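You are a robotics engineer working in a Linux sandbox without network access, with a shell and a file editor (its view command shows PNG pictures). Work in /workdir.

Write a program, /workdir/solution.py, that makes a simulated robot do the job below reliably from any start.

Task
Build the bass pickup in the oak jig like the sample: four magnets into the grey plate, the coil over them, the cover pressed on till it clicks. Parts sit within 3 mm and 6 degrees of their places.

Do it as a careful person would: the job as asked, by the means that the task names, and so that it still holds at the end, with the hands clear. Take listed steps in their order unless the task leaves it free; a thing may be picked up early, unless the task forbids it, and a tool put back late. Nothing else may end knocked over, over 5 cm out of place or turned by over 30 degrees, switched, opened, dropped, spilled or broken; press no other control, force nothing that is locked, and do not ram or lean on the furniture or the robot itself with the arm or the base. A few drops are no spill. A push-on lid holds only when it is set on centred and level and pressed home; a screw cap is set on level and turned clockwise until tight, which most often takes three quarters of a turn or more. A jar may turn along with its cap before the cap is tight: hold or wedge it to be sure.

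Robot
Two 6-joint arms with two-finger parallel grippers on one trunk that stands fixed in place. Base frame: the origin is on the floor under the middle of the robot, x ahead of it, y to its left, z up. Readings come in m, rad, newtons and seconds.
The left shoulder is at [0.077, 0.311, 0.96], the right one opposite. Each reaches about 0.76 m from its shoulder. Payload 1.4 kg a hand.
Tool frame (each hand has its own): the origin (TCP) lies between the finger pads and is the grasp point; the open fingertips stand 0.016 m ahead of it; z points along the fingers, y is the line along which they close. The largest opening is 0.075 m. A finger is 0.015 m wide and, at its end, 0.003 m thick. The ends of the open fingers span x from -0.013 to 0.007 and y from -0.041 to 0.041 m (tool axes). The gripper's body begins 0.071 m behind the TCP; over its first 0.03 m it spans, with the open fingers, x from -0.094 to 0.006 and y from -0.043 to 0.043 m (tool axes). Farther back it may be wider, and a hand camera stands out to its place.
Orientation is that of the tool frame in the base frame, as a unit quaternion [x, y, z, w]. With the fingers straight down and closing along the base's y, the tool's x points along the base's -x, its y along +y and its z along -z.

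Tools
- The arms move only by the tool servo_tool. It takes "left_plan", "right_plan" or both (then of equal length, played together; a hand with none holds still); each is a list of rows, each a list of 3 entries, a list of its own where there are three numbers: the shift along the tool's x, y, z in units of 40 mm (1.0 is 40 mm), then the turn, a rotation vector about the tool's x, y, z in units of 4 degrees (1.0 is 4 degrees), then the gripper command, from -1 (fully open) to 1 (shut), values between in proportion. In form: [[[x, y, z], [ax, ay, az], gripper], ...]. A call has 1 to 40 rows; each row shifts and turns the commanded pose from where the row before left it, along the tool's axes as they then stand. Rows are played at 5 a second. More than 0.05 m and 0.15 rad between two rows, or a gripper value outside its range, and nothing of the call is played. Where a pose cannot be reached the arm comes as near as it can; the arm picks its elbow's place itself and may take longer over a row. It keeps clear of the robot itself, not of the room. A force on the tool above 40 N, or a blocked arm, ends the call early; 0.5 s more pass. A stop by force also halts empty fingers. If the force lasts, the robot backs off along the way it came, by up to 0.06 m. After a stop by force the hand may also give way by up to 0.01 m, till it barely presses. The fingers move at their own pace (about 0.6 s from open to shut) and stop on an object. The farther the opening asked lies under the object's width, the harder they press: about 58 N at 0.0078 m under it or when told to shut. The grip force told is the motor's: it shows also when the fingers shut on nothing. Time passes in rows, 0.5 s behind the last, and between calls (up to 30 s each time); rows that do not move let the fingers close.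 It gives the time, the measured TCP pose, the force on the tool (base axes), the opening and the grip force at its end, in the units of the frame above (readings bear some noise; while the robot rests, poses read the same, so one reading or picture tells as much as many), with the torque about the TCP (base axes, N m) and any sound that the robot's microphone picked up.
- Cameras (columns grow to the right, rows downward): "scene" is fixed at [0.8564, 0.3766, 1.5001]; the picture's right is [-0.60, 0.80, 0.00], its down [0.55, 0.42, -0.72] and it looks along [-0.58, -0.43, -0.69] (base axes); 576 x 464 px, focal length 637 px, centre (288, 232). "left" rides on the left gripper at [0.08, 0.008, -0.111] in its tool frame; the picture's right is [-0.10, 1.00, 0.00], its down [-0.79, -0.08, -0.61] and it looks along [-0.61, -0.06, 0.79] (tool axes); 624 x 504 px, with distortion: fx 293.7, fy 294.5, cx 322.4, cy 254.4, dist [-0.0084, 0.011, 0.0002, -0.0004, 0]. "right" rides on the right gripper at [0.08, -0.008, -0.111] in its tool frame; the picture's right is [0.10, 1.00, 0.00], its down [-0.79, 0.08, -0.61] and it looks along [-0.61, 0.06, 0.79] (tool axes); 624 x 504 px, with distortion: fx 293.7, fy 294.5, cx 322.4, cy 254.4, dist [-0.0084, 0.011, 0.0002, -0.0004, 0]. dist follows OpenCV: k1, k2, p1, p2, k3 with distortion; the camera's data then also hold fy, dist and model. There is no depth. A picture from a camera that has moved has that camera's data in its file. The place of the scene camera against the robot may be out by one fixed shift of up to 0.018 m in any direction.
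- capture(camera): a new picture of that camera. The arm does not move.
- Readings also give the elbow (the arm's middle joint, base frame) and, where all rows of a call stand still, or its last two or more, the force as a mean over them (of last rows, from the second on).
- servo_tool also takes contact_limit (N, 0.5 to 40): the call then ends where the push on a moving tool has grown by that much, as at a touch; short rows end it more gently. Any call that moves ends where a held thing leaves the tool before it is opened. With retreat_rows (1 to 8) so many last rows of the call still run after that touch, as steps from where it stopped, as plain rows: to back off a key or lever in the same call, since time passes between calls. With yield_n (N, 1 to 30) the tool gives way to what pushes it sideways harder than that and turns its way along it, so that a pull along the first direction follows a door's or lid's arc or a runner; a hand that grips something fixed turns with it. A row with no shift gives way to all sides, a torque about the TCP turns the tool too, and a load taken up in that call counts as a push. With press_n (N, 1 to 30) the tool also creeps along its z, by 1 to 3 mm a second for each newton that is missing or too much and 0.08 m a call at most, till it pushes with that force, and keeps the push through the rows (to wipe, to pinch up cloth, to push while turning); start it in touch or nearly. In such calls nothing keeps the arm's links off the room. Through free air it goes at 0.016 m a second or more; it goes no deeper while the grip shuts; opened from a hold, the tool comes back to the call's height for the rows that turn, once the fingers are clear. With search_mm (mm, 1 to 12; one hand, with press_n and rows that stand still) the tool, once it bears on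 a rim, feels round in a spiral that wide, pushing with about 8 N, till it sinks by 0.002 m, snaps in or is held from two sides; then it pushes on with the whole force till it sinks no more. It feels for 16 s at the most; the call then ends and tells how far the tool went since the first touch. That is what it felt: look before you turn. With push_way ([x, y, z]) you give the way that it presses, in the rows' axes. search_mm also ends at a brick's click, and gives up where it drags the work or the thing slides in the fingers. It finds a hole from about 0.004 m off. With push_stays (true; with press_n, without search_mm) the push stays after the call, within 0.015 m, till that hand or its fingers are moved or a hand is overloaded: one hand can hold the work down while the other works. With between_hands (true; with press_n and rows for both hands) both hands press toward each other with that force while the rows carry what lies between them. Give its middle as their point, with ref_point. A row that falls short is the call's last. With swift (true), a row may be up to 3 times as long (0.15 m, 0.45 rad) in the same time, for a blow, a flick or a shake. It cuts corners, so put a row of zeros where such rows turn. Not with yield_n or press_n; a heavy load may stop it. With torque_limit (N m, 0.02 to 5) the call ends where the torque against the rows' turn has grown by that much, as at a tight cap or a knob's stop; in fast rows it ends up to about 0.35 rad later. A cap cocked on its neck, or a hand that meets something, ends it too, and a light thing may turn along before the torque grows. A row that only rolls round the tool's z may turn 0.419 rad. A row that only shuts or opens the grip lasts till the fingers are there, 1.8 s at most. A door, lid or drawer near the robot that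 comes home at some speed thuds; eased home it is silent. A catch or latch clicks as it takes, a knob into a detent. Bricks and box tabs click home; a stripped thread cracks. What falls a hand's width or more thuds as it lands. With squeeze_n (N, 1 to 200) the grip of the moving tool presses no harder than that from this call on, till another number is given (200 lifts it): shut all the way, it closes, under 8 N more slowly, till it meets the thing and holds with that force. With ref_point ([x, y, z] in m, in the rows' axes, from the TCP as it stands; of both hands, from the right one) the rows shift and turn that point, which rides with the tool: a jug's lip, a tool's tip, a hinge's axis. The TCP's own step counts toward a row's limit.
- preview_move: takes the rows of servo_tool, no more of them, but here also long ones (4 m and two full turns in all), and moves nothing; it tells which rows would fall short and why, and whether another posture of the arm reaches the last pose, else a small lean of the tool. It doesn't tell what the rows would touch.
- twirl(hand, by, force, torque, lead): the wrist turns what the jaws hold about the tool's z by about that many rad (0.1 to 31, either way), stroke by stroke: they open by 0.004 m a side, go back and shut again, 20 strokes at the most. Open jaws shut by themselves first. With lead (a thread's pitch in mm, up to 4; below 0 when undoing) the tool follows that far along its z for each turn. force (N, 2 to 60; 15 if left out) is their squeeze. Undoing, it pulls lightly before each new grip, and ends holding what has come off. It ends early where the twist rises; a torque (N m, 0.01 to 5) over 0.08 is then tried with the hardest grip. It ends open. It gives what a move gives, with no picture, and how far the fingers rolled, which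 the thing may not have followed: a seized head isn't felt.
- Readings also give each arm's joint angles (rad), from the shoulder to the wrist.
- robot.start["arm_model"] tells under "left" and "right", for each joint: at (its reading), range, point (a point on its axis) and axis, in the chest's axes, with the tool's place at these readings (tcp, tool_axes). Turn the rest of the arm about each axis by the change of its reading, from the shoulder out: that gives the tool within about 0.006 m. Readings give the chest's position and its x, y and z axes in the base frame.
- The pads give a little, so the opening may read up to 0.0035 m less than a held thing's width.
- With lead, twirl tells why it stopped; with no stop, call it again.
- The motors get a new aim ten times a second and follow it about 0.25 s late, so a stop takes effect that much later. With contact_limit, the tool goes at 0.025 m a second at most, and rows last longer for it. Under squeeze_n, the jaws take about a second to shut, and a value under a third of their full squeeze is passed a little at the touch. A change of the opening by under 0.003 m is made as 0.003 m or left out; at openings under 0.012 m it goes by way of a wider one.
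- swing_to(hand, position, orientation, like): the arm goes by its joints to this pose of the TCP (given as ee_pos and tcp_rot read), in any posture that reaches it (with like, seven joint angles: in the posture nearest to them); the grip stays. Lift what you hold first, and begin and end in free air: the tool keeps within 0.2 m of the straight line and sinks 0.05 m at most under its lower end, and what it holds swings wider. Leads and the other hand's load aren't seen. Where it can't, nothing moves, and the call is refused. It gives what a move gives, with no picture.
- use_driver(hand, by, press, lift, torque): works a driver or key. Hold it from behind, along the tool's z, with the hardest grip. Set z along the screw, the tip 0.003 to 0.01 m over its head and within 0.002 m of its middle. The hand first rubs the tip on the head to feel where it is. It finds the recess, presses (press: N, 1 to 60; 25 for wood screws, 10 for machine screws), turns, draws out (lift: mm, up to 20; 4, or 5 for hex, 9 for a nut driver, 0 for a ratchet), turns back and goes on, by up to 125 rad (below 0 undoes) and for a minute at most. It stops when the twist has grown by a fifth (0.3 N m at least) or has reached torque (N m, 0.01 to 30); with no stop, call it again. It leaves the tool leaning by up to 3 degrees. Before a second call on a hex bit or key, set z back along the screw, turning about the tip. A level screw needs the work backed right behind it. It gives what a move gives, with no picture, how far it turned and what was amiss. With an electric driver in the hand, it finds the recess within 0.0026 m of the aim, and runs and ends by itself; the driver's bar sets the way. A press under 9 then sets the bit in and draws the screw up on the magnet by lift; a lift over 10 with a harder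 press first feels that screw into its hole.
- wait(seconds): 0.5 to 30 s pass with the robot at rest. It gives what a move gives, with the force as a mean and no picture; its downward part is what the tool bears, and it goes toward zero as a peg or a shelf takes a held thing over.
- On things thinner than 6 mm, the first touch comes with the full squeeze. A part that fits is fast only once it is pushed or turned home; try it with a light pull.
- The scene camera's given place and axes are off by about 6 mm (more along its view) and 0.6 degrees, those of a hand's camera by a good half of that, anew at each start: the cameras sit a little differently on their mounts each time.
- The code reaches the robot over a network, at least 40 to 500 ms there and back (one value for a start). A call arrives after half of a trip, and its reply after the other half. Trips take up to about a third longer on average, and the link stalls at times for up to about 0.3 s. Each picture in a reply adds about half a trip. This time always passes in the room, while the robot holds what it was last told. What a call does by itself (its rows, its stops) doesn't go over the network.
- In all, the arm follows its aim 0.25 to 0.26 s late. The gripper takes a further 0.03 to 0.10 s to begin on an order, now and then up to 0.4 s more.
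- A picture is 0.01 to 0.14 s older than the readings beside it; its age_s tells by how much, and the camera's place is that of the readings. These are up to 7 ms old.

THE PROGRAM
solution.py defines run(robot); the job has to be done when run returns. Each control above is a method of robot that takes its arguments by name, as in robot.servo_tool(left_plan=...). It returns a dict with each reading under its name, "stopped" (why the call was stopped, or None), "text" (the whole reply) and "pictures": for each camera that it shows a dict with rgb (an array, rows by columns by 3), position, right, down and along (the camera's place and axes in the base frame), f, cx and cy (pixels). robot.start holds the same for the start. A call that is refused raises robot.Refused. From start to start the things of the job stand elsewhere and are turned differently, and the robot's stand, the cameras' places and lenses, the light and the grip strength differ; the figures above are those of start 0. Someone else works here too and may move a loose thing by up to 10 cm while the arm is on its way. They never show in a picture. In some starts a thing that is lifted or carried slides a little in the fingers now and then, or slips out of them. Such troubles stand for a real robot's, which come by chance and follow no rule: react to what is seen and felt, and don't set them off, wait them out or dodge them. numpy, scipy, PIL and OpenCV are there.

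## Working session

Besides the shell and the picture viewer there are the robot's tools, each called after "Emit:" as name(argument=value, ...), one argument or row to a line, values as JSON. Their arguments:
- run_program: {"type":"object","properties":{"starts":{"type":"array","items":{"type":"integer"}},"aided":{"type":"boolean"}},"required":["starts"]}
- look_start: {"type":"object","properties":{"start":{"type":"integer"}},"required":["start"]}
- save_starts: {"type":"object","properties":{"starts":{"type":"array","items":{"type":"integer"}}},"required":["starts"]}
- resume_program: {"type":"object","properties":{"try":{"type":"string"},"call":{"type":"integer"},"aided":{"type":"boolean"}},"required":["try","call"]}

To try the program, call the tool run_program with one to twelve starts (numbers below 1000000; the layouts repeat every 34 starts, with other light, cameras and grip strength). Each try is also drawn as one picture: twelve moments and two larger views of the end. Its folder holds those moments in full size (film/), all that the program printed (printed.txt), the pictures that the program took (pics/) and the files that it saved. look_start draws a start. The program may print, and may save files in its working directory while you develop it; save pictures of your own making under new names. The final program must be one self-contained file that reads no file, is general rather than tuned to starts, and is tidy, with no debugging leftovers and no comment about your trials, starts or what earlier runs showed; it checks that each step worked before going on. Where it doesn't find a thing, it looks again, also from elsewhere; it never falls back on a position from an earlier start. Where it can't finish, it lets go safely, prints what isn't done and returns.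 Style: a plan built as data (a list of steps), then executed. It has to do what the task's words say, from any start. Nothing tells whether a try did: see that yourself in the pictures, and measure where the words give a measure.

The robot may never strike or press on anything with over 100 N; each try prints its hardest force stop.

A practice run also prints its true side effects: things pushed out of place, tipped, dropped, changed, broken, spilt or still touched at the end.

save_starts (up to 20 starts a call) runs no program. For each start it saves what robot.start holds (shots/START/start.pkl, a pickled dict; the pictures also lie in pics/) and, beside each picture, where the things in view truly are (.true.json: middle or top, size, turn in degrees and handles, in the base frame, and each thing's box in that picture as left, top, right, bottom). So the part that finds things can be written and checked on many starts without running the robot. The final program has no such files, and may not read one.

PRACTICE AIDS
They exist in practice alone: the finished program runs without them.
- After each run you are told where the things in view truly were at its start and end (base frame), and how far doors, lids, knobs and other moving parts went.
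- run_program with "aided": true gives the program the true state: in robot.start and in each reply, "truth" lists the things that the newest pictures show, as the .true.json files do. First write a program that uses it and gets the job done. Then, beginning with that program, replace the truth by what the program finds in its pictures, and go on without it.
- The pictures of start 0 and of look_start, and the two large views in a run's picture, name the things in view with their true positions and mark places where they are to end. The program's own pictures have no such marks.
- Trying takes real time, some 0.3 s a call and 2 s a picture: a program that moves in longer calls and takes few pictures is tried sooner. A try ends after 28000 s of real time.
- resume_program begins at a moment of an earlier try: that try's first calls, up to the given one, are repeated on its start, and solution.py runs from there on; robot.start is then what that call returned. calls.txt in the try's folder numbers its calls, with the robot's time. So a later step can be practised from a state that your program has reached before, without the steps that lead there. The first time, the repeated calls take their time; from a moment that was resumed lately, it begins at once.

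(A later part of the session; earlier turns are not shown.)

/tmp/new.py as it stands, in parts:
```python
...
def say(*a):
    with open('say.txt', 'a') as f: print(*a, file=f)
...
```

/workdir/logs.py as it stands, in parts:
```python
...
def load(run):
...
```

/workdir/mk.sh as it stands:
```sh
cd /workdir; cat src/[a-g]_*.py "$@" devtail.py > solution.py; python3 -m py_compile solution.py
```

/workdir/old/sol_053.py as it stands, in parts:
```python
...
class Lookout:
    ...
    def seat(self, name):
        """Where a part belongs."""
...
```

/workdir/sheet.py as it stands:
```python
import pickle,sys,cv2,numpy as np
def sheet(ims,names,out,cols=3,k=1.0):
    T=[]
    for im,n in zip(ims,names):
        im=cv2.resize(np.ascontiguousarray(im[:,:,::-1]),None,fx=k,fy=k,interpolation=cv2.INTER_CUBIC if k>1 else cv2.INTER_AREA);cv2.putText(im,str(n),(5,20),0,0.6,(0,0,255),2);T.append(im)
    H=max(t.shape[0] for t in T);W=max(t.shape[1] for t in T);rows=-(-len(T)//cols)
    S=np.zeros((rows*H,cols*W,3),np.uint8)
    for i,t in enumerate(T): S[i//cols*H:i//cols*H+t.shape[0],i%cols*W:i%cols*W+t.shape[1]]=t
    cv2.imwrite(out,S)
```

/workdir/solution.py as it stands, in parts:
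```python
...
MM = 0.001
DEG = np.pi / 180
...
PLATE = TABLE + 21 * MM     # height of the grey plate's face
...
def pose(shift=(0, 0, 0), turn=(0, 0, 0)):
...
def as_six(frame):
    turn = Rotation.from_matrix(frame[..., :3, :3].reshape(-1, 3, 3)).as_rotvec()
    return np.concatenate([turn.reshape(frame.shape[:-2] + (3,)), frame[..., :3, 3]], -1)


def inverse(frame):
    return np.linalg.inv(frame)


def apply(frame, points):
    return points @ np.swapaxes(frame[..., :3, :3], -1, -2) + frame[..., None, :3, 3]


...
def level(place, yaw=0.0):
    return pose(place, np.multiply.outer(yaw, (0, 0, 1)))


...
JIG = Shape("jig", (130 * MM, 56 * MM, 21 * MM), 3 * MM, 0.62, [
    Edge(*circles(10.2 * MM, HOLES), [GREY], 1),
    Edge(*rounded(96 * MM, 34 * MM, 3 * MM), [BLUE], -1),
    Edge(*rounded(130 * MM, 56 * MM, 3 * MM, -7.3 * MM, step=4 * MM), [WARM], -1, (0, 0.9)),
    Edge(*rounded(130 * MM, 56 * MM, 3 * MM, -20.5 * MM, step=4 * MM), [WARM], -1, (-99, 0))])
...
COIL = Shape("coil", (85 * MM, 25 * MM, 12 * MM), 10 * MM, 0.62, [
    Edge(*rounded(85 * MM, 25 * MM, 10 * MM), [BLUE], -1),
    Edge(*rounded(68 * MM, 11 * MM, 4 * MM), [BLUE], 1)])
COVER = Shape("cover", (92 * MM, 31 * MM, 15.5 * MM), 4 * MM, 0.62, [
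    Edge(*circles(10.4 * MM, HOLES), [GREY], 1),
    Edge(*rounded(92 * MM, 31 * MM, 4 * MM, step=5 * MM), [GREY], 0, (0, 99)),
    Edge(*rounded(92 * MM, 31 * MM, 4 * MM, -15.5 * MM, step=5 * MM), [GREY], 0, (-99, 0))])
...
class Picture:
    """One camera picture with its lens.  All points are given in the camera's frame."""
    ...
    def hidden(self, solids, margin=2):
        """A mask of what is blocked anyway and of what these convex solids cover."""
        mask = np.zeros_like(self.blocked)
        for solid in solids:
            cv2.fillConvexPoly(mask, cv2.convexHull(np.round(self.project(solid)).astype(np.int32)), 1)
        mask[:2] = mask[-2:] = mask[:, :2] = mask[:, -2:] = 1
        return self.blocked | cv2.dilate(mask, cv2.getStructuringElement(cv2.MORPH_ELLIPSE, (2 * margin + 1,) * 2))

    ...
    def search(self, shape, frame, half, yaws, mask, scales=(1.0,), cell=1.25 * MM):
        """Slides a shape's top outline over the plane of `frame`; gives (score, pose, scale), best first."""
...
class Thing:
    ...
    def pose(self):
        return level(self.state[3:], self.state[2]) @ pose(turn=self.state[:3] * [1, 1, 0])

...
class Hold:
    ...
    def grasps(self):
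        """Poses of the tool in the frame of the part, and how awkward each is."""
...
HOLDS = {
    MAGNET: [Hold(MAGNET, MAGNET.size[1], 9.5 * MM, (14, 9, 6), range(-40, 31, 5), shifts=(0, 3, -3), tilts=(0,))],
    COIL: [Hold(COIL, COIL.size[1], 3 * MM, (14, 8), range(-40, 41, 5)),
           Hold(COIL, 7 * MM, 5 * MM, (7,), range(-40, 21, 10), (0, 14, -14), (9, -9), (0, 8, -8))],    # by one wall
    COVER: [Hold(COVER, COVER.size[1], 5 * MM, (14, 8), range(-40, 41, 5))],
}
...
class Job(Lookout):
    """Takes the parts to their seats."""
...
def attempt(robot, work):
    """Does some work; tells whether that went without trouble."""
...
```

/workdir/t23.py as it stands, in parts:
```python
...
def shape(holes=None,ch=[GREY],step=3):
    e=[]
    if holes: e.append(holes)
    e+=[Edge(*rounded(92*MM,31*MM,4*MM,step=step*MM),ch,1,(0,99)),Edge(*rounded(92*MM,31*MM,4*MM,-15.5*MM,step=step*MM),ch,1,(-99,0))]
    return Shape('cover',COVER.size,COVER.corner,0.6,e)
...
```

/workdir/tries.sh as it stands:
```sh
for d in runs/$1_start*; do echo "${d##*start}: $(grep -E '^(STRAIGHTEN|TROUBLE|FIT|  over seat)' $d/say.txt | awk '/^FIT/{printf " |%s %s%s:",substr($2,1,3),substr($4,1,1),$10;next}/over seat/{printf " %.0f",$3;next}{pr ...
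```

View /workdir/view/g371.png

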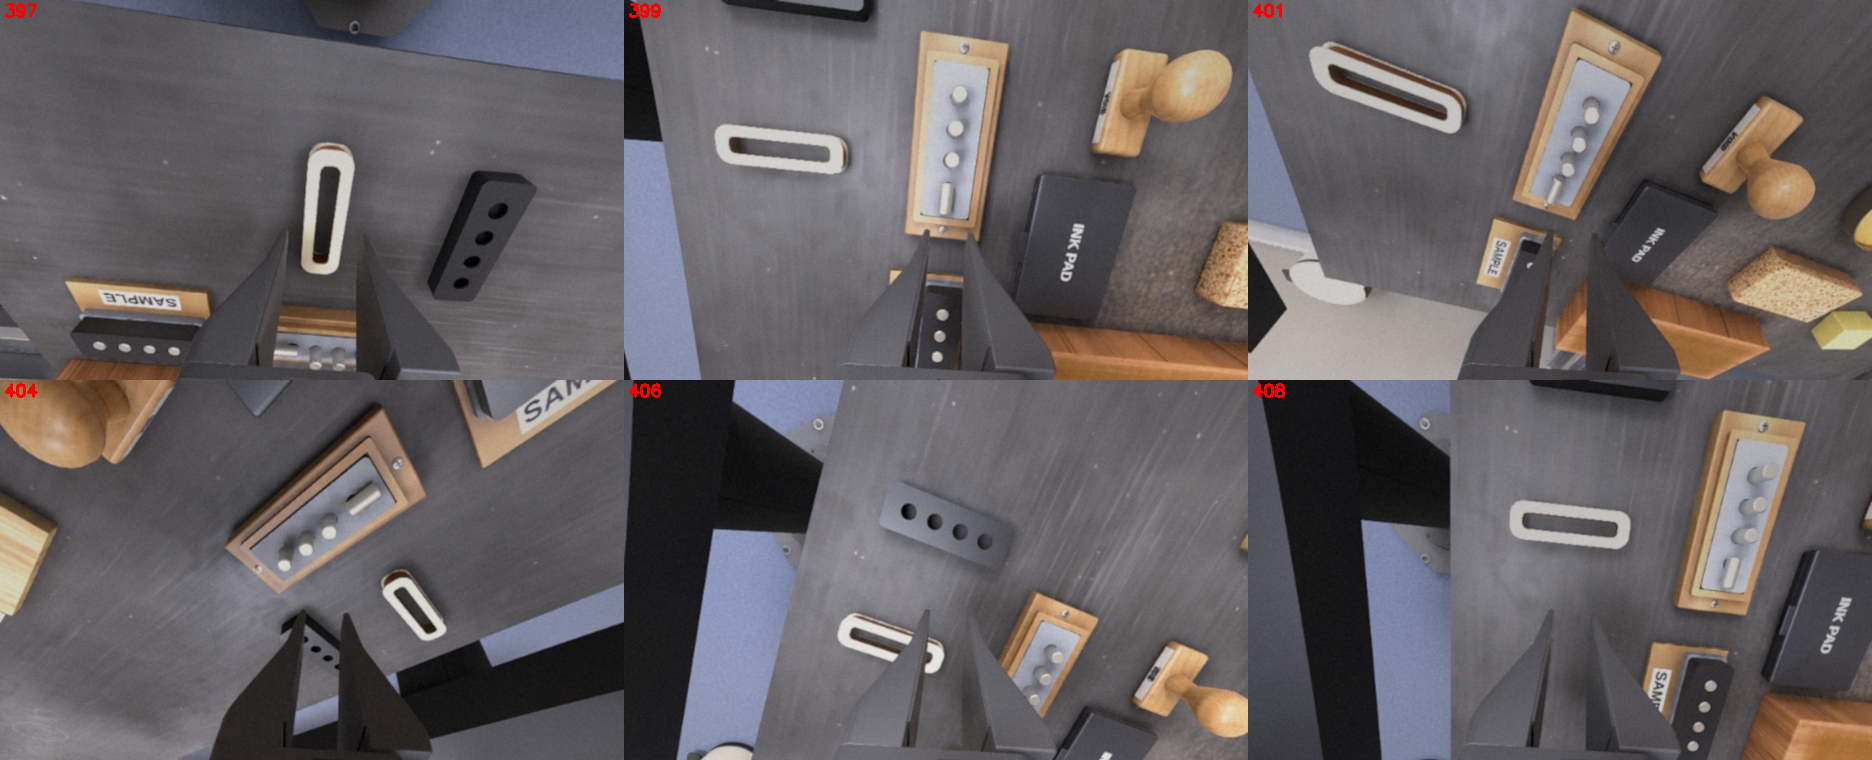

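```bash
cd /workdir && cat > x9.py <<'P'
# ======== DEV stop at the first failed entry
_insert = Job.insert
def insert(self, way, name):
    try: return _insert(self, way, name)
    except Trouble as t:
        say('TROUBLE', t)
        attempt(self.robot, self.recover)
        raise KeyError('stop')
Job.insert = insert
P
sh mk.sh x9.py && cp solution.py old/sol_056.py; cp -r src old/src_055
```

```text
(no output)
```

Emit:
run_program(
  starts=[371,367,369],
  aided=true,
)

```text
start 371: the program ran to its end; ended at 422 s after 217 calls; force stops 0; side effects: none; picture: runs/056_start371/film.png
truly, at the start (base frame, m): copper coil middle [0.325, -0.166, 0.806], turned -150.0 degrees; rod magnet middle [0.449, 0.124, 0.81], turned -170.0 degrees; rod magnet middle [0.335, -0.009, 0.81], turned 10.0 degrees; rod magnet middle [0.303, -0.01, 0.81], turned 100.0 degrees; rod magnet middle [0.303, -0.063, 0.81], turned 73.0 degrees; black pickup cover middle [0.326, 0.033, 0.808], turned 2.0 degrees; mounted sample pickup middle [0.43, -0.2, 0.814], turned -90.0 degrees; grey bobbin plate middle [0.435, -0.05, 0.817], turned -90.0 degrees; ink pad lid middle [0.535, -0.115, 0.814], turned to -0.0 degrees (shut 0.0, open 115.0); black ink pad middle [0.537, -0.115, 0.806], turned -90.0 degrees; white index card middle [0.58, 0.31, 0.8], turned -90.0 degrees; rubber stamp middle [0.55, -0.01, 0.839], turned -90.0 degrees; maple finish sample middle [0.62, 0.17, 0.806], turned -86.0 degrees; mahogany offcut middle [0.63, -0.24, 0.822], turned -90.0 degrees
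truly, at the end (base frame, m): copper coil middle [0.339, -0.11, 0.806], turned -156.0 degrees; rod magnet middle [0.434, -0.079, 0.826], turned -131.0 degrees; rod magnet middle [0.435, -0.06, 0.826], turned -21.0 degrees; rod magnet middle [0.435, -0.022, 0.826], turned 103.0 degrees; rod magnet middle [0.435, -0.041, 0.826], turned -137.0 degrees; black pickup cover middle [0.326, 0.033, 0.808], turned 2.0 degrees; mounted sample pickup middle [0.43, -0.2, 0.814], turned -90.0 degrees; grey bobbin plate middle [0.435, -0.051, 0.817], turned -90.0 degrees; ink pad lid middle [0.535, -0.115, 0.814], turned to -0.0 degrees (shut 0.0, open 115.0); black ink pad middle [0.537, -0.115, 0.806], turned -90.0 degrees; rubber stamp middle [0.55, -0.01, 0.839], turned -90.0 degrees; mahogany offcut middle [0.63, -0.24, 0.822], turned -90.0 degrees
truly, parts that move: ink pad lid turns from 0 (shut) to 115 (open) degrees: -0 at the start, -0 to -0 on the way, -0 at the end; control plate volume knob turns from 0 (shut) to 300 (open) degrees: 0 at the start, 0 to 0 on the way, 0 at the end
^^
  File "solution.py", line 1704, in insert
    raise KeyError('stop')
KeyError: 'stop'

start 367: the program ran to its end; ended at 425 s after 230 calls; force stops 0; side effects: none; picture: runs/056_start367/film.png
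truly, at the start (base frame, m): copper coil middle [0.392, -0.05, 0.806], turned 47.0 degrees; rod magnet middle [0.428, 0.076, 0.81], turned -38.0 degrees; rod magnet middle [0.377, 0.125, 0.81], turned 78.0 degrees; rod magnet middle [0.393, 0.041, 0.81], turned 16.0 degrees; rod magnet middle [0.36, 0.227, 0.81], turned 11.0 degrees; black pickup cover middle [0.515, 0.281, 0.808], turned 151.0 degrees; mounted sample pickup middle [0.48, -0.1, 0.814], turned -90.0 degrees; grey bobbin plate middle [0.485, 0.05, 0.817], turned -90.0 degrees; mahogany offcut middle [0.68, -0.14, 0.822], turned -90.0 degrees; ink pad lid middle [0.585, -0.015, 0.814], turned to -0.0 degrees (shut 0.0, open 115.0); black ink pad middle [0.587, -0.015, 0.806], turned -90.0 degrees; rubber stamp middle [0.6, 0.09, 0.839], turned -90.0 degrees
truly, at the end (base frame, m): copper coil middle [0.392, -0.05, 0.806], turned 47.0 degrees; rod magnet middle [0.428, 0.076, 0.81], turned -38.0 degrees; rod magnet middle [0.485, 0.021, 0.826], turned -123.0 degrees; rod magnet middle [0.359, 0.066, 0.81], turned -175.0 degrees; rod magnet middle [0.485, 0.04, 0.826], turned 22.0 degrees; black pickup cover middle [0.515, 0.281, 0.808], turned 151.0 degrees; mounted sample pickup middle [0.48, -0.1, 0.814], turned -90.0 degrees; grey bobbin plate middle [0.485, 0.05, 0.817], turned -90.0 degrees; ink pad lid middle [0.585, -0.015, 0.814], turned to -0.0 degrees (shut 0.0, open 115.0); black ink pad middle [0.587, -0.015, 0.806], turned -90.0 degrees; rubber stamp middle [0.6, 0.09, 0.839], turned -90.0 degrees; mahogany offcut middle [0.68, -0.14, 0.822], turned -90.0 degrees; sanding block middle [0.76, -0.01, 0.815], turned 0.0 degrees
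truly, parts that move: ink pad lid turns from 0 (shut) to 115 (open) degrees: -0 at the start, -0 to -0 on the way, -0 at the end
^^
  File "solution.py", line 1704, in insert
    raise KeyError('stop')
KeyError: 'stop'

start 369: the program ran to its end; ended at 569 s after 310 calls; force stops 0; side effects: none; picture: runs/056_start369/film.png
truly, at the start (base frame, m): copper coil middle [0.425, 0.198, 0.806], turned 144.0 degrees; rod magnet middle [0.428, 0.134, 0.81], turned -70.0 degrees; rod magnet middle [0.31, -0.085, 0.81], turned 15.0 degrees; rod magnet middle [0.427, 0.277, 0.81], turned 38.0 degrees; rod magnet middle [0.425, -0.029, 0.81], turned 20.0 degrees; black pickup cover middle [0.363, -0.04, 0.808], turned 101.0 degrees; grey bobbin plate middle [0.485, 0.05, 0.817], turned -90.0 degrees; mounted sample pickup middle [0.48, -0.1, 0.814], turned -90.0 degrees; rubber stamp middle [0.6, 0.09, 0.839], turned -90.0 degrees; ink pad lid middle [0.585, -0.015, 0.814], turned to -0.0 degrees (shut 0.0, open 115.0); black ink pad middle [0.587, -0.015, 0.806], turned -90.0 degrees
truly, at the end (base frame, m): copper coil middle [0.485, 0.049, 0.827], turned 90.0 degrees; rod magnet middle [0.485, 0.04, 0.826], turned 128.0 degrees; rod magnet middle [0.486, 0.059, 0.826], turned -108.0 degrees; rod magnet middle [0.486, 0.021, 0.826], turned -145.0 degrees; rod magnet middle [0.485, 0.078, 0.826], turned -112.0 degrees; black pickup cover middle [0.485, 0.05, 0.829], turned 91.0 degrees
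truly, parts that move: ink pad lid turns from 0 (shut) to 115 (open) degrees: -0 at the start, -0 to -0 on the way, -0 at the end
```

```bash
cd /workdir && sh tries.sh 056; awk '/^FIT coil/{p=1} p' runs/056_start371/say.txt | grep -E "^FIT|aim|seat|TRUE|TROUBLE" | cut -c1-230 | head -70
```

```text
367:  |mag l15: -1 |mag l15: -2 |mag l15: 4 5 5 4 5 5 !TROUBLE
369:  |mag l15: -1 |mag l15: 2 |mag l15: 0 |mag l15: 1 |coi l-20: 0 |cov l-20: 2
371:  |mag l15: -1 |mag r20: -1 |mag r15: -1 |mag r-30: -0 |coi r0: !TROUBLE
FIT coil coil right cost -0.08 -0.08 -0.06 lean 0 yaws 29 89 tilt 0 0 0.039 0.039
  aim [-1.8   0.77 -1.39] 1.8 [  5.88  14.76   8.94 -12.48  -8.98   2.46]
  aim [-1.8   0.97 -1.81] 1.8 [  4.81  13.73   8.23 -12.37  -8.26   2.14]
  seat [-1.01 -4.18 -4.88  1.62 -1.99  1.65]
TROUBLE the coil is not in the fingers
     TRUE coil [339, -110, 806] y-156 t180
```

```bash
cd /workdir && grep -n "^FIT\|^TROUBLE" runs/056_start367/say.txt | cut -c1-200; awk '/^FIT/{n++} n>=3' runs/056_start367/say.txt | grep -E "^FIT|aim|seat|TRUE|TROUBLE" | cut -c1-200 | head -60
```

```text
125:FIT magnet 0 left cost -0.14 -0.12 -0.07 lean 15 yaws 60 -139 tilt 0 0 0.0235 0.0235
217:FIT magnet 1 left cost -0.12 -0.12 -0.05 lean 15 yaws 70 81 tilt 0 0 0.0235 0.0235
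296:FIT magnet 2 left cost -0.14 -0.11 -0.06 lean 15 yaws 60 81 tilt 0 0 0.0235 0.0235
537:TROUBLE the magnet does not go in
FIT magnet 2 left cost -0.14 -0.11 -0.06 lean 15 yaws 60 81 tilt 0 0 0.0235 0.0235
  aim [ 0.52 -0.04  1.66] 0.5199999999999999 [ 5.97 15.72  3.89 -8.54 -6.84  4.62]
  aim [ 0.24 -1.02 -0.08] 1.02 [ 5.75 16.6   4.91 -9.82 -7.79  4.02]
  seat [ 1.22 -4.57  0.89  1.57  0.84 -0.16]
     TRUE magnet [483, 56, 856] y36 t0
     TRUE magnet [486, 60, 836] y36 t0
  aim [ 1.27  0.64 -1.28] 1.27 [  5.66  15.38   6.43 -10.41   7.41   4.22]
     TRUE magnet [485, 60, 836] y36 t0
  aim [-0.25  0.93 -0.26] 0.93 [ 6.12 14.51  5.49 -6.23  5.19  6.12]
     TRUE magnet [485, 59, 836] y36 t0
  aim [ 0.14  0.26 -0.93] 0.25999999999999995 [ 6.48 16.15  2.38 -4.33  4.09  6.25]
     TRUE magnet [486, 22, 826] y-123 t0 magnet [486, 59, 831] y36 t0
  over seat 3.9289034785500165 [ 0.64 -0.04  3.93] [0.34 0.  ] 0.6
     TRUE magnet [485, 21, 826] y-122 t0 magnet [485, 40, 826] y22 t0 magnet [485, 57, 838] y36 t0 plate [484, 50, 817] y-90 t0
  aim [ 0.59 -0.58  1.75] 0.5900000000000001 [ 6.72 14.25  4.72 -6.3   4.3   5.83]
     TRUE magnet [485, 57, 831] y36 t0
  over seat 5.087240472393395 [ 0.27 -0.77  5.09] [-1.2  0.2] 0.8
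     TRUE magnet [486, 62, 836] y36 t0
  aim [0.9  0.96 0.11] 0.9600000000000001 [ 6.68 14.    7.14 -8.28  4.8   5.44]
     TRUE magnet [485, 61, 837] y36 t0
  aim [0.29 0.08 0.81] 0.29 [  8.73  10.78  12.83 -12.94   6.31   5.48]
     TRUE magnet [484, 61, 831] y36 t0 magnet [485, 21, 826] y-123 t0
  over seat 5.039424247786473 [-1.03  0.24  5.04] [2.2 0.2] 1.1
     TRUE magnet [483, 58, 838] y36 t0
  aim [-1.45 -0.21  1.03] 1.45 [  8.83  12.34  10.9  -11.02   6.29   6.07]
     TRUE magnet [484, 59, 835] y36 t0
  aim [-0.69  0.27 -1.3 ] 0.69 [  7.91  16.03   6.86 -10.76   5.99   6.63]
     TRUE magnet [485, 21, 826] y-122 t0 magnet [485, 58, 831] y36 t0 plate [485, 49, 817] y-90 t0
  over seat 4.324698424259865 [ 0.35 -0.01  4.32] [0.  0.4] 0.4
     TRUE magnet [485, 61, 836] y36 t0
  aim [-0.04 -0.54 -0.52] 0.54 [ 8.17 17.39  2.51 -7.13  6.67  6.17]
     TRUE magnet [486, 61, 831] y36 t0 plate [485, 49, 817] y-90 t0
  over seat 5.108363282652628 [ 0.09 -0.77  5.11] [ 3.8 -0.2] 0.8
     TRUE magnet [483, 56, 836] y36 t0 magnet [485, 21, 826] y-123 t0
  aim [ 0.   -0.77 -0.43] 0.7699999999999999 [ 7.86 17.23  2.13 -6.49  6.75  4.89]
     TRUE magnet [483, 56, 831] y36 t0 plate [485, 49, 817] y-90 t0
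  over seat 5.196759491976399 [-0.24 -0.86  5.2 ] [-2.   1.2] 0.9
TROUBLE the magnet does not go in
     TRUE magnet [358, 67, 819] y-174 t0
  aim [-0.63  0.06  0.34] 0.63 [ 7.25 15.53  4.9  -8.53 -6.44  4.75]
     TRUE magnet [359, 66, 810] y-175 t0
```

```bash
cd /workdir && python3 - <<'P'
import cv2,numpy as np,glob,re
fs={int(re.match(r'\d+',f.split('/')[-1]).group()):f for f in glob.glob('runs/055_start371/pics/*.png')}
T=[]
for c in [253,258,261,265,275,280,283,287,290,293,304,310,322,327,330,345,350,362]:
    im=cv2.imread(fs[c])[70:370,240:400];im=cv2.resize(im,None,fx=1.3,fy=1.3,interpolation=cv2.INTER_CUBIC);cv2.putText(im,str(c),(4,16),0,0.55,(0,0,255),2);T.append(im)
cv2.imwrite('view/g371.png',np.vstack([np.hstack(T[:9]),np.hstack(T[9:])]))
P
sed -n 1,60p inhand.py; ls -la inhand.py
```

```text
import pickle,re,sys
from sheet import sheet
ims=[];names=[]
for run,k in (('029_start141',0),('029_start136',0),('029_start156',0),('029_start159',1),('029_start166',1)):
    T=open(f'runs/{run}/say.txt').read().split('\nFIT magnet')[k+1].split('\nSTEP')[0]
    lean=re.search(r'lean (\S+)',T).group(1);cur=None;idx=[]
    for l in T.split('\n'):
        m=re.match(r'   #(\d+) capture',l)
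        if m: cur=int(m.group(1))
        if l.startswith('  load'): idx.append(cur)
    st,L=pickle.load(open(f'runs/{run}/log.pkl','rb'))
    for i in (idx[0],idx[1],idx[2],idx[3],idx[-1]):
        h=list(L[i-1][2]['pictures'])[0];c=322 if h=='right' else 322
        ims.append(L[i-1][2]['pictures'][h]['rgb'][205:275,c-35:c+35]);names.append('%s %s %d'%(run[-3:],lean,i))
sheet(ims,names,'view/a.png',5,3.2)
-rw-r--r-- 1 agent agent 803 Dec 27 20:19 inhand.py
```

View /workdir/view/g371.png

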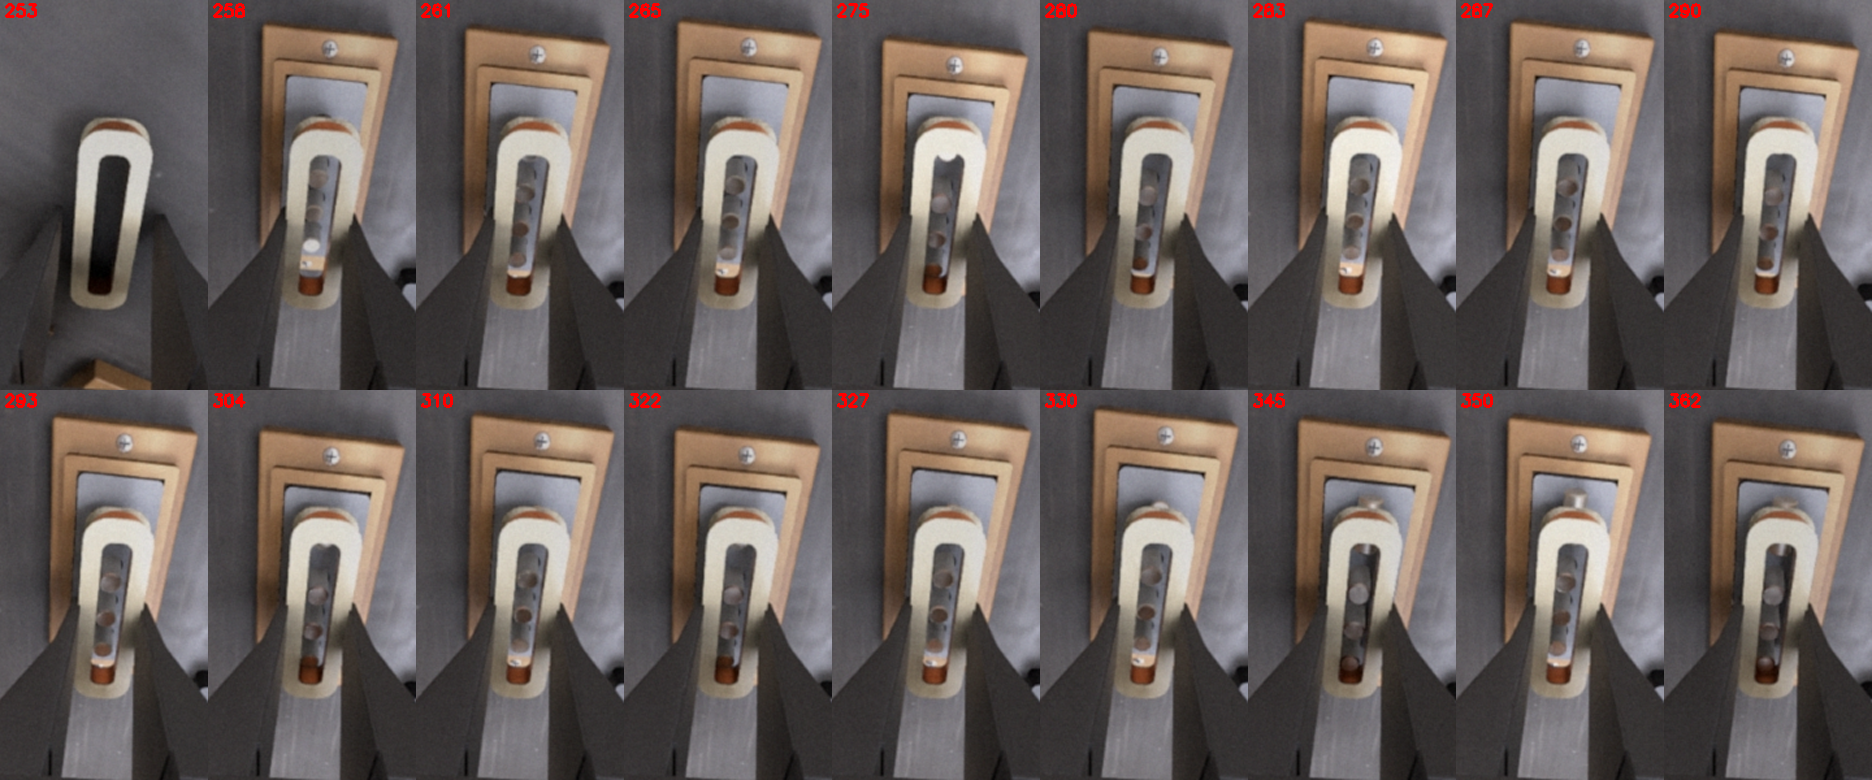

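```bash
cd /workdir && for r in 051 052 053; do sh tries.sh $r | sed 's/|mag [lr]-*[0-9]*://g' | cut -c1-170; done; ls runs/05[123]_*/log.stream | wc -l; cat logs.py; df -h /workdir | tail -1; nproc; sed -n 505,535p src/f_job.py | cut -c1-140 | grep -n DEV
```

```text
348:   -0  -1  5 5 -0  4 6 6 6 6 6 !TROUBLE  1 |coi r-40: 17 18 3 |cov r-40: 2
349:   4 -1  -1  -1  1 |coi l-35: 14 2 |cov l-35: 17 2 13 14 14 2 |cov l-40: 3
350:   5 -0  -0  -0  -0 |coi r30: 0 |cov r-40: 1 1
351:   4 -1  4 -2  4 -0  5 5 -0 |coi r0: 0 |cov r0: 2
352:   -0  -0  -0  5 5 4 4 4 -0 |coi r20: 0 |cov r-40: 10 3 4 2
353:   -1  -1  0  5 -0 |coi r0: 0 |cov r-10: 1
354:   -1  -0  -0  4 1 |coi r-25: 16 16 16 16 16 16 !TROUBLE |coi r0: 2 |cov r5: 16 15 6
355:   0  -1  5 8 -1  -0 |coi l-35: 1 |cov l-35: 3 4 4 14 3 !TROUBLE |cov l-40: 13 12 13 2 !TROUBLE |cov l-35: 1 !TROUBLE |cov l-35: 11 2 2 13 12 1
245:   -0  6 -0  1  -0 |coi r-35: 0 |cov l-40: 12 1
275:   6 0  -0  4 -1  -0 |coi r30: -0 |cov r-40: 13 15 3 3 |cov r35: 2 !TROUBLE |cov r30: 1 2 !TROUBLE |cov r25: 11 1 !TROUBLE |cov r-40: 1 !TROUBLE |cov r30: 12 2 2 2 !T
313:   -0  5 6 -1  0  -0 |coi r-35: 1 |cov l-40: 13 13 14 14 13 3
348:   -0  4 4 0  -1  5 0 |coi r-40: 14 1 |cov r-40: 1
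349:   5 5 -1  -1  4 1  0 |coi l-35: 16 18 2 |cov l-35: 2
352:   1  -0  4 5 5 -0  1 |coi r20: 1 |cov r-40: 14 3 !TROUBLE |cov r-35: 1
354:   -0  4 4 4 -1  -1  6 5 0 |coi r-25: 1 |cov r5: 15 6
355:   -1  4 -0  5 5 -0  0 |coi l-35: 0 |cov l-35: 2
275:   0  -1  -1  1 |coi r30: 0 |cov r-40: 2
356:   4 -1  -1  -1  0 |coi r-5: 0 |cov r-25: 2
357:   5 0  1  1  !TROUBLE  5 -0 |coi l-10: 2 |cov l-15: 1
358:   -0  5 0  5 0  0 |coi r30: 1 |cov r30: 22 11 11 12 13 11 !TROUBLE |cov r35: 2 2 2 2
359:   -0  1  0  5 -1 |coi r-35: 1 |cov r-15: 2 2
360:   -1  -0  -0  0 |coi r-40: 16 18 17 15 16 2 |cov r35: 5 5 16 5
361:   0  -0  0  -1 |coi l30: 0 |cov l35: 3
362:   -1  -1  -1  5 -0 |coi r-25: 1 |cov r10: 0
24
import pickle,os
def load(run):
    d='/workdir/runs/'+run
    if os.path.exists(d+'/log.pkl'): return pickle.load(open(d+'/log.pkl','rb'))
    L=[]
    with open(d+'/log.stream','rb') as f:
        try:
            while True: L.append(pickle.load(f))
        except (EOFError,pickle.UnpicklingError): pass
    return L[0],L[1:]
/dev/vda        252G   31G   51G  38% /
2
```

```bash
cd /workdir && sh mk.sh && cat > dump2.py <<'P'
import sys,pickle,os,numpy as np
run=sys.argv[1];sys.path.insert(0,'/workdir');from logs import load;st,L=load(run)
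class End(BaseException): pass
class Fake:
    class Refused(Exception): pass
    start=st;i=0
    def __getattr__(s,name):
        def call(**kw):
            if s.i>=len(L): raise End('log ends')
            n,k,r=L[s.i];s.i+=1
            if n!=name: raise End(f'diverged at {s.i}/{len(L)}: {n} vs {name}')
            if isinstance(r,str): raise s.Refused(r)
            return r
        return call
G={'__name__':'sol'};exec(compile(open('/workdir/old/'+sys.argv[2]).read(),'sol','exec'),G);G['say']=lambda *a:None
F=Fake();OUT=[];_ob=G['Lookout'].observe;N=[0];_pick=G['Job'].pick
def pick(s,*a): N[0]+=1;return _pick(s,*a)
G['Job'].pick=pick
def ob(s,arm,*a,**k):
    v=_ob(s,arm,*a,**k)
    if arm.load:
        r=L[F.i-1][2];n=arm.load.shape.name
        OUT.append(dict(run=run,call=F.i,pick=N[0],name=n,hand=arm.hand,pic=r['pictures'][arm.hand],blocked=v.picture.blocked,truth=r.get('truth'),tool=arm.tool,mount=arm.calibration.mount,seat=arm.load.seat,jig=s.jig.pose,
            goal=s.seat(n) if n!='magnet' else None,loose=a[0] if a else 1,sight={('jig' if t is s.jig else t.shape.name+str(id(t))):(x.pose,x.seen,x.found) for t,x in v.sightings.items()},put={k:t.pose for k,t in s.put.items()}))
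    return v
G['Lookout'].observe=ob
try: G['_run'](F)
except End as e: print(run,e)
except KeyError: pass
os.makedirs('/workdir/held',exist_ok=True);pickle.dump(OUT,open(f'/workdir/held/{run}.pkl','wb'));print(run,len(OUT))
P
ls old | tail -12; (for d in runs/053_*; do echo "${d##*/} sol_053.py"; done; for d in runs/052_*; do echo "${d##*/} sol_052.py"; done; echo "056_start369 sol_056.py") | OMP_NUM_THREADS=1 timeout 560 xargs -P2 -L1 python3 dump2.py 2>&1 | grep -v Trouble | tr '\n' ';'
```

```text
sol_045.py
sol_047.py
sol_048.py
sol_051.py
sol_052.py
sol_053.py
sol_054_final.py
sol_056.py
src_037
src_042
src_044
src_055
053_start356 26;053_start275 31;053_start357 29;053_start358 87;053_start359 26;053_start360 52;053_start361 28;053_start362 25;052_start245 39;Not done: centre the cover; press the cover till it clicks;052_start275 104;052_start313 49;052_start348 43;052_start349 44;
```

```bash
cd /workdir && (printf "052_start352 sol_052.py\n052_start354 sol_052.py\n052_start355 sol_052.py\n056_start369 sol_056.py\n" | OMP_NUM_THREADS=1 xargs -P1 -L1 python3 dump2.py >/dev/null 2>&1 &) ; cat > t53.py <<'P'
import glob,pickle,sys,numpy as np
G={'__name__':'sol'};exec(open('solution.py').read(),G);globals().update({k:v for k,v in G.items() if k[:2]!='__'})
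np.set_printoptions(precision=1,suppress=True,linewidth=200,sign=' ',floatmode='fixed')
name=sys.argv[1];shape={'coil':COIL,'cover':COVER}[name];TN={'coil':'copper coil','cover':'black pickup cover'}[name]
ALL=[]
for f in sorted(glob.glob('held/*.pkl')):
    R=[o for o in pickle.load(open(f,'rb')) if o['name']==name]
    for pk in sorted({o['pick'] for o in R}):
        E=[]
        for o in [o for o in R if o['pick']==pk]:
            t=[t for t in o['truth'] if t['name']==TN];p=[t for t in o['truth'] if 'plate' in t['name'] and 'grey' in t['name']]
            bel=o['tool']@o['seat']
            if not t or np.linalg.norm(bel[:2,3]-o['jig'][:2,3])>0.01: continue
            mags=[m['centre'] for m in o['truth'] if m['name']=='rod magnet']
            if len(mags)==4: c=np.mean(mags,0)
            elif p: c=np.array(p[0]['centre'])
            else: continue
            true=np.array(t[0]['centre'])-[c[0],c[1],0]
            pic=Picture(o['pic']);pic.blocked=o['blocked']
            fr=inverse(o['mount'])@o['seat']
            s=pic.fit(shape,fr,np.array([0.015]*3+[2*MM]*3),pic.hidden([]))
            fit=o['tool']@o['mount']@s.pose
            mid=np.array([0,0,-shape.size[2]/2,1]);g=np.r_[o['goal'][:2,3],0]
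            ax=bel[:3,:3]
            e0=((bel@mid)[:3]-g-true)@ax*1000;e1=((fit@mid)[:3]-g-true)@ax*1000
            E.append(np.r_[e0,e1,as_six(inverse(fr)@s.pose)[:3]/DEG,s.seen,s.found,np.arcsin(inverse(o['seat'])[2,0])/DEG])
        if E: E=np.array(E);m=np.median(E,0);ALL.append(m);print(f[5:-4],pk,o['hand'][0],'n%2d lean %3.0f'%(len(E),m[-1]),'believed',m[:3],'fit',m[3:6],'turn',m[6:9],'seen %.2f %.2f'%tuple(m[9:11]))
A=np.array(ALL);print('mean',A.mean(0)[:6],'sd',A.std(0)[:6])
P
OMP_NUM_THREADS=1 python3 t53.py coil; OMP_NUM_THREADS=1 python3 t53.py cover | tail -26
```

```text
052_start245 5 r n 7 lean -35 believed [-1.7  0.1  0.3] fit [-2.9 -0.0  1.2] turn [ 0.4 -0.4 -0.0] seen 0.69 0.78
052_start275 6 r n 4 lean  30 believed [-1.7 -0.3 -0.2] fit [-0.7 -0.2  0.4] turn [ 0.1  0.2  0.2] seen 0.76 0.75
052_start313 5 r n 4 lean -35 believed [-1.7  0.1  0.0] fit [-2.9 -0.1  0.7] turn [ 0.2 -0.6 -0.0] seen 0.69 0.79
052_start348 5 r n 7 lean -40 believed [-1.1 -0.2  0.1] fit [-2.0 -0.3  0.3] turn [ 0.6 -0.3 -0.1] seen 0.69 0.80
052_start349 5 l n11 lean -35 believed [ 0.3  0.3  0.7] fit [-1.4  0.4  0.5] turn [-0.1 -0.5  0.2] seen 0.70 0.89
053_start275 6 r n 7 lean  30 believed [-0.1  0.1 -0.0] fit [-0.2  0.1  0.5] turn [ 0.0  0.2  0.1] seen 0.76 0.79
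053_start356 5 r n 3 lean  -5 believed [-0.8 -0.1  0.2] fit [-1.0 -0.2  1.9] turn [ 0.0  0.1 -0.1] seen 0.74 0.90
053_start357 6 l n 6 lean -10 believed [-1.3 -0.1  0.7] fit [-0.9  0.0  1.5] turn [-0.2 -0.0  0.3] seen 0.74 0.88
053_start358 6 r n 7 lean  30 believed [ 1.3  0.5  0.3] fit [ 0.8  0.6  0.7] turn [ 0.1 -0.0  0.1] seen 0.75 0.92
053_start359 5 r n 5 lean -35 believed [ 0.8  0.3  1.3] fit [-1.2  0.4  0.7] turn [ 0.0 -0.2 -0.0] seen 0.69 0.81
053_start360 5 r n22 lean -40 believed [-1.5 -0.4  0.6] fit [-2.2 -0.4  0.8] turn [ 0.1  0.1  0.0] seen 0.67 0.89
053_start361 6 l n 4 lean  30 believed [-0.1 -0.6 -0.1] fit [-0.6 -0.8  0.6] turn [-0.1  0.1  0.1] seen 0.75 0.94
053_start362 5 r n 5 lean -25 believed [-0.1  0.2  0.5] fit [-1.0  0.1  0.5] turn [ 0.2 -0.3 -0.0] seen 0.72 0.83
mean [-0.6 -0.0  0.3 -1.3 -0.0  0.8] sd [ 1.0  0.3  0.4  1.0  0.4  0.4]
052_start245 6 l n11 lean -40 believed [-1.0  0.6 -0.1] fit [-0.5  0.6  0.7] turn [-0.3 -0.0  0.0] seen 0.78 0.86
052_start275 7 r n16 lean -40 believed [-1.2 -2.1  1.7] fit [-1.3 -2.1  0.6] turn [-0.2 -0.1 -0.1] seen 0.78 0.86
052_start275 8 r n 3 lean  35 believed [ 1.1  1.7  0.6] fit [ 0.3  1.6  0.2] turn [ 0.5  0.1 -0.5] seen 0.81 0.68
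052_start275 9 r n 9 lean  30 believed [ 1.0  1.2  0.4] fit [-0.3  1.2  0.5] turn [ 0.3 -0.1 -0.1] seen 0.82 0.67
052_start275 10 r n 9 lean  25 believed [-0.8  1.1 -0.2] fit [-0.0  1.2  0.2] turn [ 0.2  0.1 -0.0] seen 0.82 0.64
052_start275 11 r n 3 lean -40 believed [-0.1 -1.7  0.0] fit [-0.8 -1.6  0.8] turn [ 0.2 -0.0  0.0] seen 0.78 0.83
052_start275 12 r n12 lean  30 believed [ 1.6  1.1  0.3] fit [ 0.5  1.1  0.2] turn [ 0.3  0.1  0.0] seen 0.82 0.65
052_start275 13 r n19 lean  35 believed [-0.9  1.2 -0.1] fit [ 0.5  1.2  0.3] turn [ 0.3  0.1  0.1] seen 0.81 0.65
052_start275 14 r n 4 lean  25 believed [-0.5  0.9  0.3] fit [ 0.5  0.9  0.1] turn [ 0.2  0.0  0.4] seen 0.83 0.63
052_start313 6 l n19 lean -40 believed [-0.9  1.0  1.3] fit [-1.3  1.0  1.4] turn [-0.0  0.1  0.1] seen 0.78 0.88
052_start348 6 r n 4 lean -40 believed [-0.8  0.4 -0.3] fit [-0.7  0.4  0.0] turn [-0.3 -0.0 -0.1] seen 0.79 0.85
052_start349 6 l n 5 lean -35 believed [-0.2  0.3  0.6] fit [-0.9  0.3  0.4] turn [-0.3 -0.0  0.0] seen 0.78 0.83
053_start275 7 r n 5 lean -40 believed [-0.2 -0.5  0.6] fit [-0.2 -0.4  0.3] turn [ 0.0 -0.0 -0.3] seen 0.78 0.84
053_start356 6 r n 3 lean -25 believed [-0.1 -0.1  0.5] fit [-0.3 -0.1  0.4] turn [ 0.1  0.1 -0.1] seen 0.81 0.77
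053_start357 7 l n 4 lean -15 believed [-0.2 -0.3 -0.0] fit [ 0.2 -0.2  0.4] turn [ 0.3  0.1  0.1] seen 0.84 0.74
053_start358 7 r n33 lean  30 believed [ 1.2 -0.4  5.7] fit [ 0.6 -0.5  3.2] turn [ 0.1 -0.9 -0.1] seen 0.82 0.31
053_start358 8 r n18 lean  35 believed [-0.3 -0.3  0.3] fit [ 0.1 -0.2  0.2] turn [ 0.1  0.0 -0.2] seen 0.82 0.64
053_start359 6 r n 6 lean -15 believed [ 0.2  0.0  0.5] fit [-0.4  0.1  0.6] turn [-0.1 -0.0 -0.4] seen 0.82 0.74
053_start360 6 r n12 lean  35 believed [-1.0 -0.3  3.6] fit [-0.2 -0.2  0.1] turn [ 0.1 -1.1 -0.0] seen 0.82 0.69
053_start361 8 l n 4 lean  35 believed [ 0.7  0.2  1.4] fit [ 0.1  0.2 -0.0] turn [-0.1 -1.1  0.1] seen 0.80 0.69
053_start362 6 r n 4 lean  10 believed [ 1.0 -0.4 -0.9] fit [ 0.1 -0.4  0.1] turn [ 0.4  0.5  0.1] seen 0.84 0.57
mean [-0.1  0.2  0.8 -0.2  0.2  0.5] sd [ 0.8  0.9  1.4  0.6  0.9  0.7]
```

```bash
cd /workdir && cat > t54.py <<'P'
import glob,json,re,sys,numpy as np
G={'__name__':'sol'};exec(open('solution.py').read(),G);globals().update({k:v for k,v in G.items() if k[:2]!='__'})
np.set_printoptions(precision=1,suppress=True,linewidth=200,sign=' ',floatmode='fixed')
fs={int(re.match(r'\d+',f.split('/')[-1]).group()):f for f in glob.glob('runs/055_start371/pics/*.png')}
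import pickle
o=[o for o in pickle.load(open('held/053_start356.pkl','rb')) if o['name']=='coil'][0]
hold=HOLDS[COIL][0];grasp=replace(hold,leans=range(0,1)).grasps()[0][0]
coil=inverse(o['mount'])@inverse(grasp);jigw=level((0.435,-0.05,PLATE),np.pi/2);rel=None
for c in [258,261,265,275,280,283,287,290,293,304,310,322,327,330,345,350,362]:
    d=json.load(open(fs[c][:-3]+'json'));d['rgb']=cv2.imread(fs[c])[...,::-1].copy();pic=Picture(d);pic.blocked=o['blocked']
    m=pic.hidden([])
    if c==258: coil=pic.search(COIL,coil,(8*MM,8*MM),np.arange(-2,3)*DEG,m)[0][1]
    for _ in range(2): s=pic.fit(COIL,coil,np.array([0.005]*3+[2*MM,2*MM,0.4*MM]),m);coil=s.pose if c==258 else coil
    m=pic.hidden([apply(s.pose,COIL.shell)])
    best=max((pic.fit(JIG,s.pose@pose((x*MM,0,-z*MM)),np.array([0.01]*3+[3*MM]*3),m,6) for z in (24,28,33,38,43,48) for x in (-3,0,3)),key=lambda f:f.found)
    best=pic.fit(JIG,best.pose,np.array([0.01]*3+[3*MM]*3),m,3)
    r=as_six(inverse(best.pose)@s.pose@pose((0,0,-12*MM)))
    print(c,'coil foot in jig',r[3:]*1000,'turn',r[:3]/DEG,'%.2f %.2f | %.2f %.2f'%(s.seen,s.found,best.seen,best.found), 'cam',(inverse(best.pose))[:3,3]*1000)
P
OMP_NUM_THREADS=1 python3 t54.py
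```

```text
258 coil foot in jig [-4.1 -0.6 40.7] turn [ 0.7  0.8  0.2] 0.77 0.64 | 0.39 0.91 cam [-89.5 -10.6 168.8]
261 coil foot in jig [-4.3  0.3 28.7] turn [ 0.8  0.4  0.4] 0.77 0.66 | 0.38 0.93 cam [-90.5 -10.5 156.5]
265 coil foot in jig [-1.7 -1.1 30.2] turn [ 1.2  0.7  0.6] 0.77 0.65 | 0.39 0.93 cam [-87.3 -13.0 158.2]
275 coil foot in jig [-7.6 -0.5 24.7] turn [ 0.5  1.4  0.7] 0.77 0.64 | 0.36 0.90 cam [-90.8 -10.6 154.3]
280 coil foot in jig [-5.4  0.7 26.8] turn [ 0.6  0.7  0.5] 0.77 0.59 | 0.38 0.90 cam [-90.2  -9.3 155.3]
283 coil foot in jig [-2.7 -1.9 30.1] turn [ 1.3  0.4  1.0] 0.77 0.57 | 0.37 0.97 cam [-88.1 -14.3 157.9]
287 coil foot in jig [-2.7 -1.6 29.6] turn [ 1.2  0.7  0.7] 0.77 0.55 | 0.38 0.94 cam [-87.5 -13.5 158.0]
290 coil foot in jig [-6.0 -0.6 27.3] turn [ 1.2  0.6  0.6] 0.77 0.57 | 0.37 0.96 cam [-91.2 -12.4 155.4]
293 coil foot in jig [-4.1 -1.3 27.1] turn [ 1.3  0.5  0.7] 0.77 0.60 | 0.38 0.94 cam [-89.2 -13.2 155.2]
304 coil foot in jig [-8.2 -0.8 24.0] turn [ 0.7  0.8  0.6] 0.77 0.65 | 0.35 0.92 cam [-92.9 -11.4 152.5]
310 coil foot in jig [-4.4 -2.1 31.2] turn [ 1.1  1.7  0.5] 0.77 0.57 | 0.35 0.97 cam [-86.9 -13.4 161.1]
322 coil foot in jig [-8.0 -0.7 23.9] turn [ 0.7  0.7  0.6] 0.77 0.62 | 0.35 0.92 cam [-92.8 -11.2 152.4]
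327 coil foot in jig [-3.7 -1.8 30.7] turn [ 0.9  1.8  0.7] 0.77 0.58 | 0.34 0.94 cam [-85.9 -12.8 160.7]
330 coil foot in jig [-2.8 -1.3 31.5] turn [ 0.7  1.0  0.6] 0.77 0.59 | 0.38 0.95 cam [-86.9 -11.7 160.4]
345 coil foot in jig [-4.2 -0.9 19.4] turn [ 0.4  0.1  0.6] 0.77 0.65 | 0.37 0.86 cam [-90.4 -10.6 147.0]
350 coil foot in jig [-4.9 -0.8 28.6] turn [ 1.4  0.4  0.7] 0.77 0.57 | 0.38 0.94 cam [-90.4 -13.2 156.4]
362 coil foot in jig [-5.0 -0.1 19.3] turn [ 0.6 -0.0  0.7] 0.77 0.64 | 0.37 0.90 cam [-91.6 -10.5 146.7]
```

```bash
cd /workdir && python3 - <<'P'
s=open('t54.py').read()
s=s.replace("""    if c==258: coil=pic.search(COIL,coil,(8*MM,8*MM),np.arange(-2,3)*DEG,m)[0][1]
    for _ in range(2): s=pic.fit(COIL,coil,np.array([0.005]*3+[2*MM,2*MM,0.4*MM]),m);coil=s.pose if c==258 else coil
""","""    if c==258:
        coil=max((pic.fit(COIL,pic.search(COIL,coil@pose((0,0,z*MM)),(9*MM,9*MM),np.arange(-2,3)*DEG,m)[0][1],np.array([0.03]*3+[4*MM]*3),m) for z in range(-9,10,3)),key=lambda f:f.found).pose
        print(as_six(inverse(inverse(o['mount'])@inverse(grasp))@coil)*1000)
    s=pic.fit(COIL,coil,np.array([0.002]*3+[0.2*MM]*3),m,2)
""").replace("for z in (24,28,33,38,43,48)","for z in (20,24,28,33,38,43,48)")
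open('t54.py','w').write(s)
P
OMP_NUM_THREADS=1 python3 t54.py | cut -c1-100
```

```text
[18.9 10.0  1.4  9.8 -1.6 -4.6]
258 coil foot in jig [-2.7  0.3 37.0] turn [ 1.3  1.1  0.1] 0.77 0.75 | 0.39 0.91 cam [-90.2  -9.3 1
261 coil foot in jig [-3.1  1.2 25.8] turn [ 1.1  0.7  0.4] 0.77 0.81 | 0.38 0.93 cam [-91.7  -8.4 1
265 coil foot in jig [-0.4 -0.1 26.9] turn [ 1.6  1.0  0.5] 0.77 0.80 | 0.40 0.91 cam [-88.0 -11.1 1
275 coil foot in jig [-6.3  0.4 21.5] turn [ 1.0  1.6  0.5] 0.77 0.78 | 0.36 0.90 cam [-92.1  -9.0 1
280 coil foot in jig [-4.1  1.6 23.8] turn [ 1.0  0.7  0.4] 0.77 0.75 | 0.38 0.89 cam [-91.9  -7.5 1
283 coil foot in jig [-1.9 -1.2 29.5] turn [ 1.7  1.8  0.9] 0.77 0.71 | 0.37 0.93 cam [-87.2 -12.7 1
287 coil foot in jig [-1.5 -0.6 27.1] turn [ 1.5  0.7  0.6] 0.77 0.72 | 0.39 0.93 cam [-89.5 -11.2 1
290 coil foot in jig [-4.4  0.4 24.0] turn [ 1.6  1.0  0.5] 0.77 0.76 | 0.38 0.95 cam [-91.8 -10.2 1
293 coil foot in jig [-2.5 -0.2 23.8] turn [ 1.5  0.9  0.6] 0.77 0.78 | 0.38 0.92 cam [-89.9 -10.9 1
304 coil foot in jig [-6.6 -0.1 20.4] turn [ 1.4  1.1  0.5] 0.77 0.79 | 0.36 0.91 cam [-93.7 -10.2 1
310 coil foot in jig [-3.1 -1.2 28.2] turn [ 1.6  1.9  0.4] 0.77 0.72 | 0.38 0.96 cam [-88.2 -11.9 1
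322 coil foot in jig [-6.5  0.1 20.6] turn [ 1.3  0.9  0.4] 0.77 0.80 | 0.36 0.88 cam [-94.1  -9.7 1
327 coil foot in jig [-1.8 -0.7 25.7] turn [ 1.4  0.9  0.7] 0.77 0.73 | 0.39 0.94 cam [-89.2 -11.1 1
330 coil foot in jig [-1.4 -0.2 28.5] turn [ 0.9  1.3  0.4] 0.77 0.72 | 0.40 0.93 cam [-88.0  -9.3 1
345 coil foot in jig [-2.6 -0.1 15.6] turn [ 1.0  0.7  0.5] 0.77 0.80 | 0.38 0.86 cam [-90.6  -9.5 1
350 coil foot in jig [-3.6  0.4 26.1] turn [ 1.3  0.7  0.6] 0.77 0.72 | 0.39 0.93 cam [-91.7  -9.7 1
362 coil foot in jig [-3.6  0.7 16.3] turn [ 0.9  0.1  0.6] 0.77 0.79 | 0.37 0.89 cam [-92.9  -8.5 1
```

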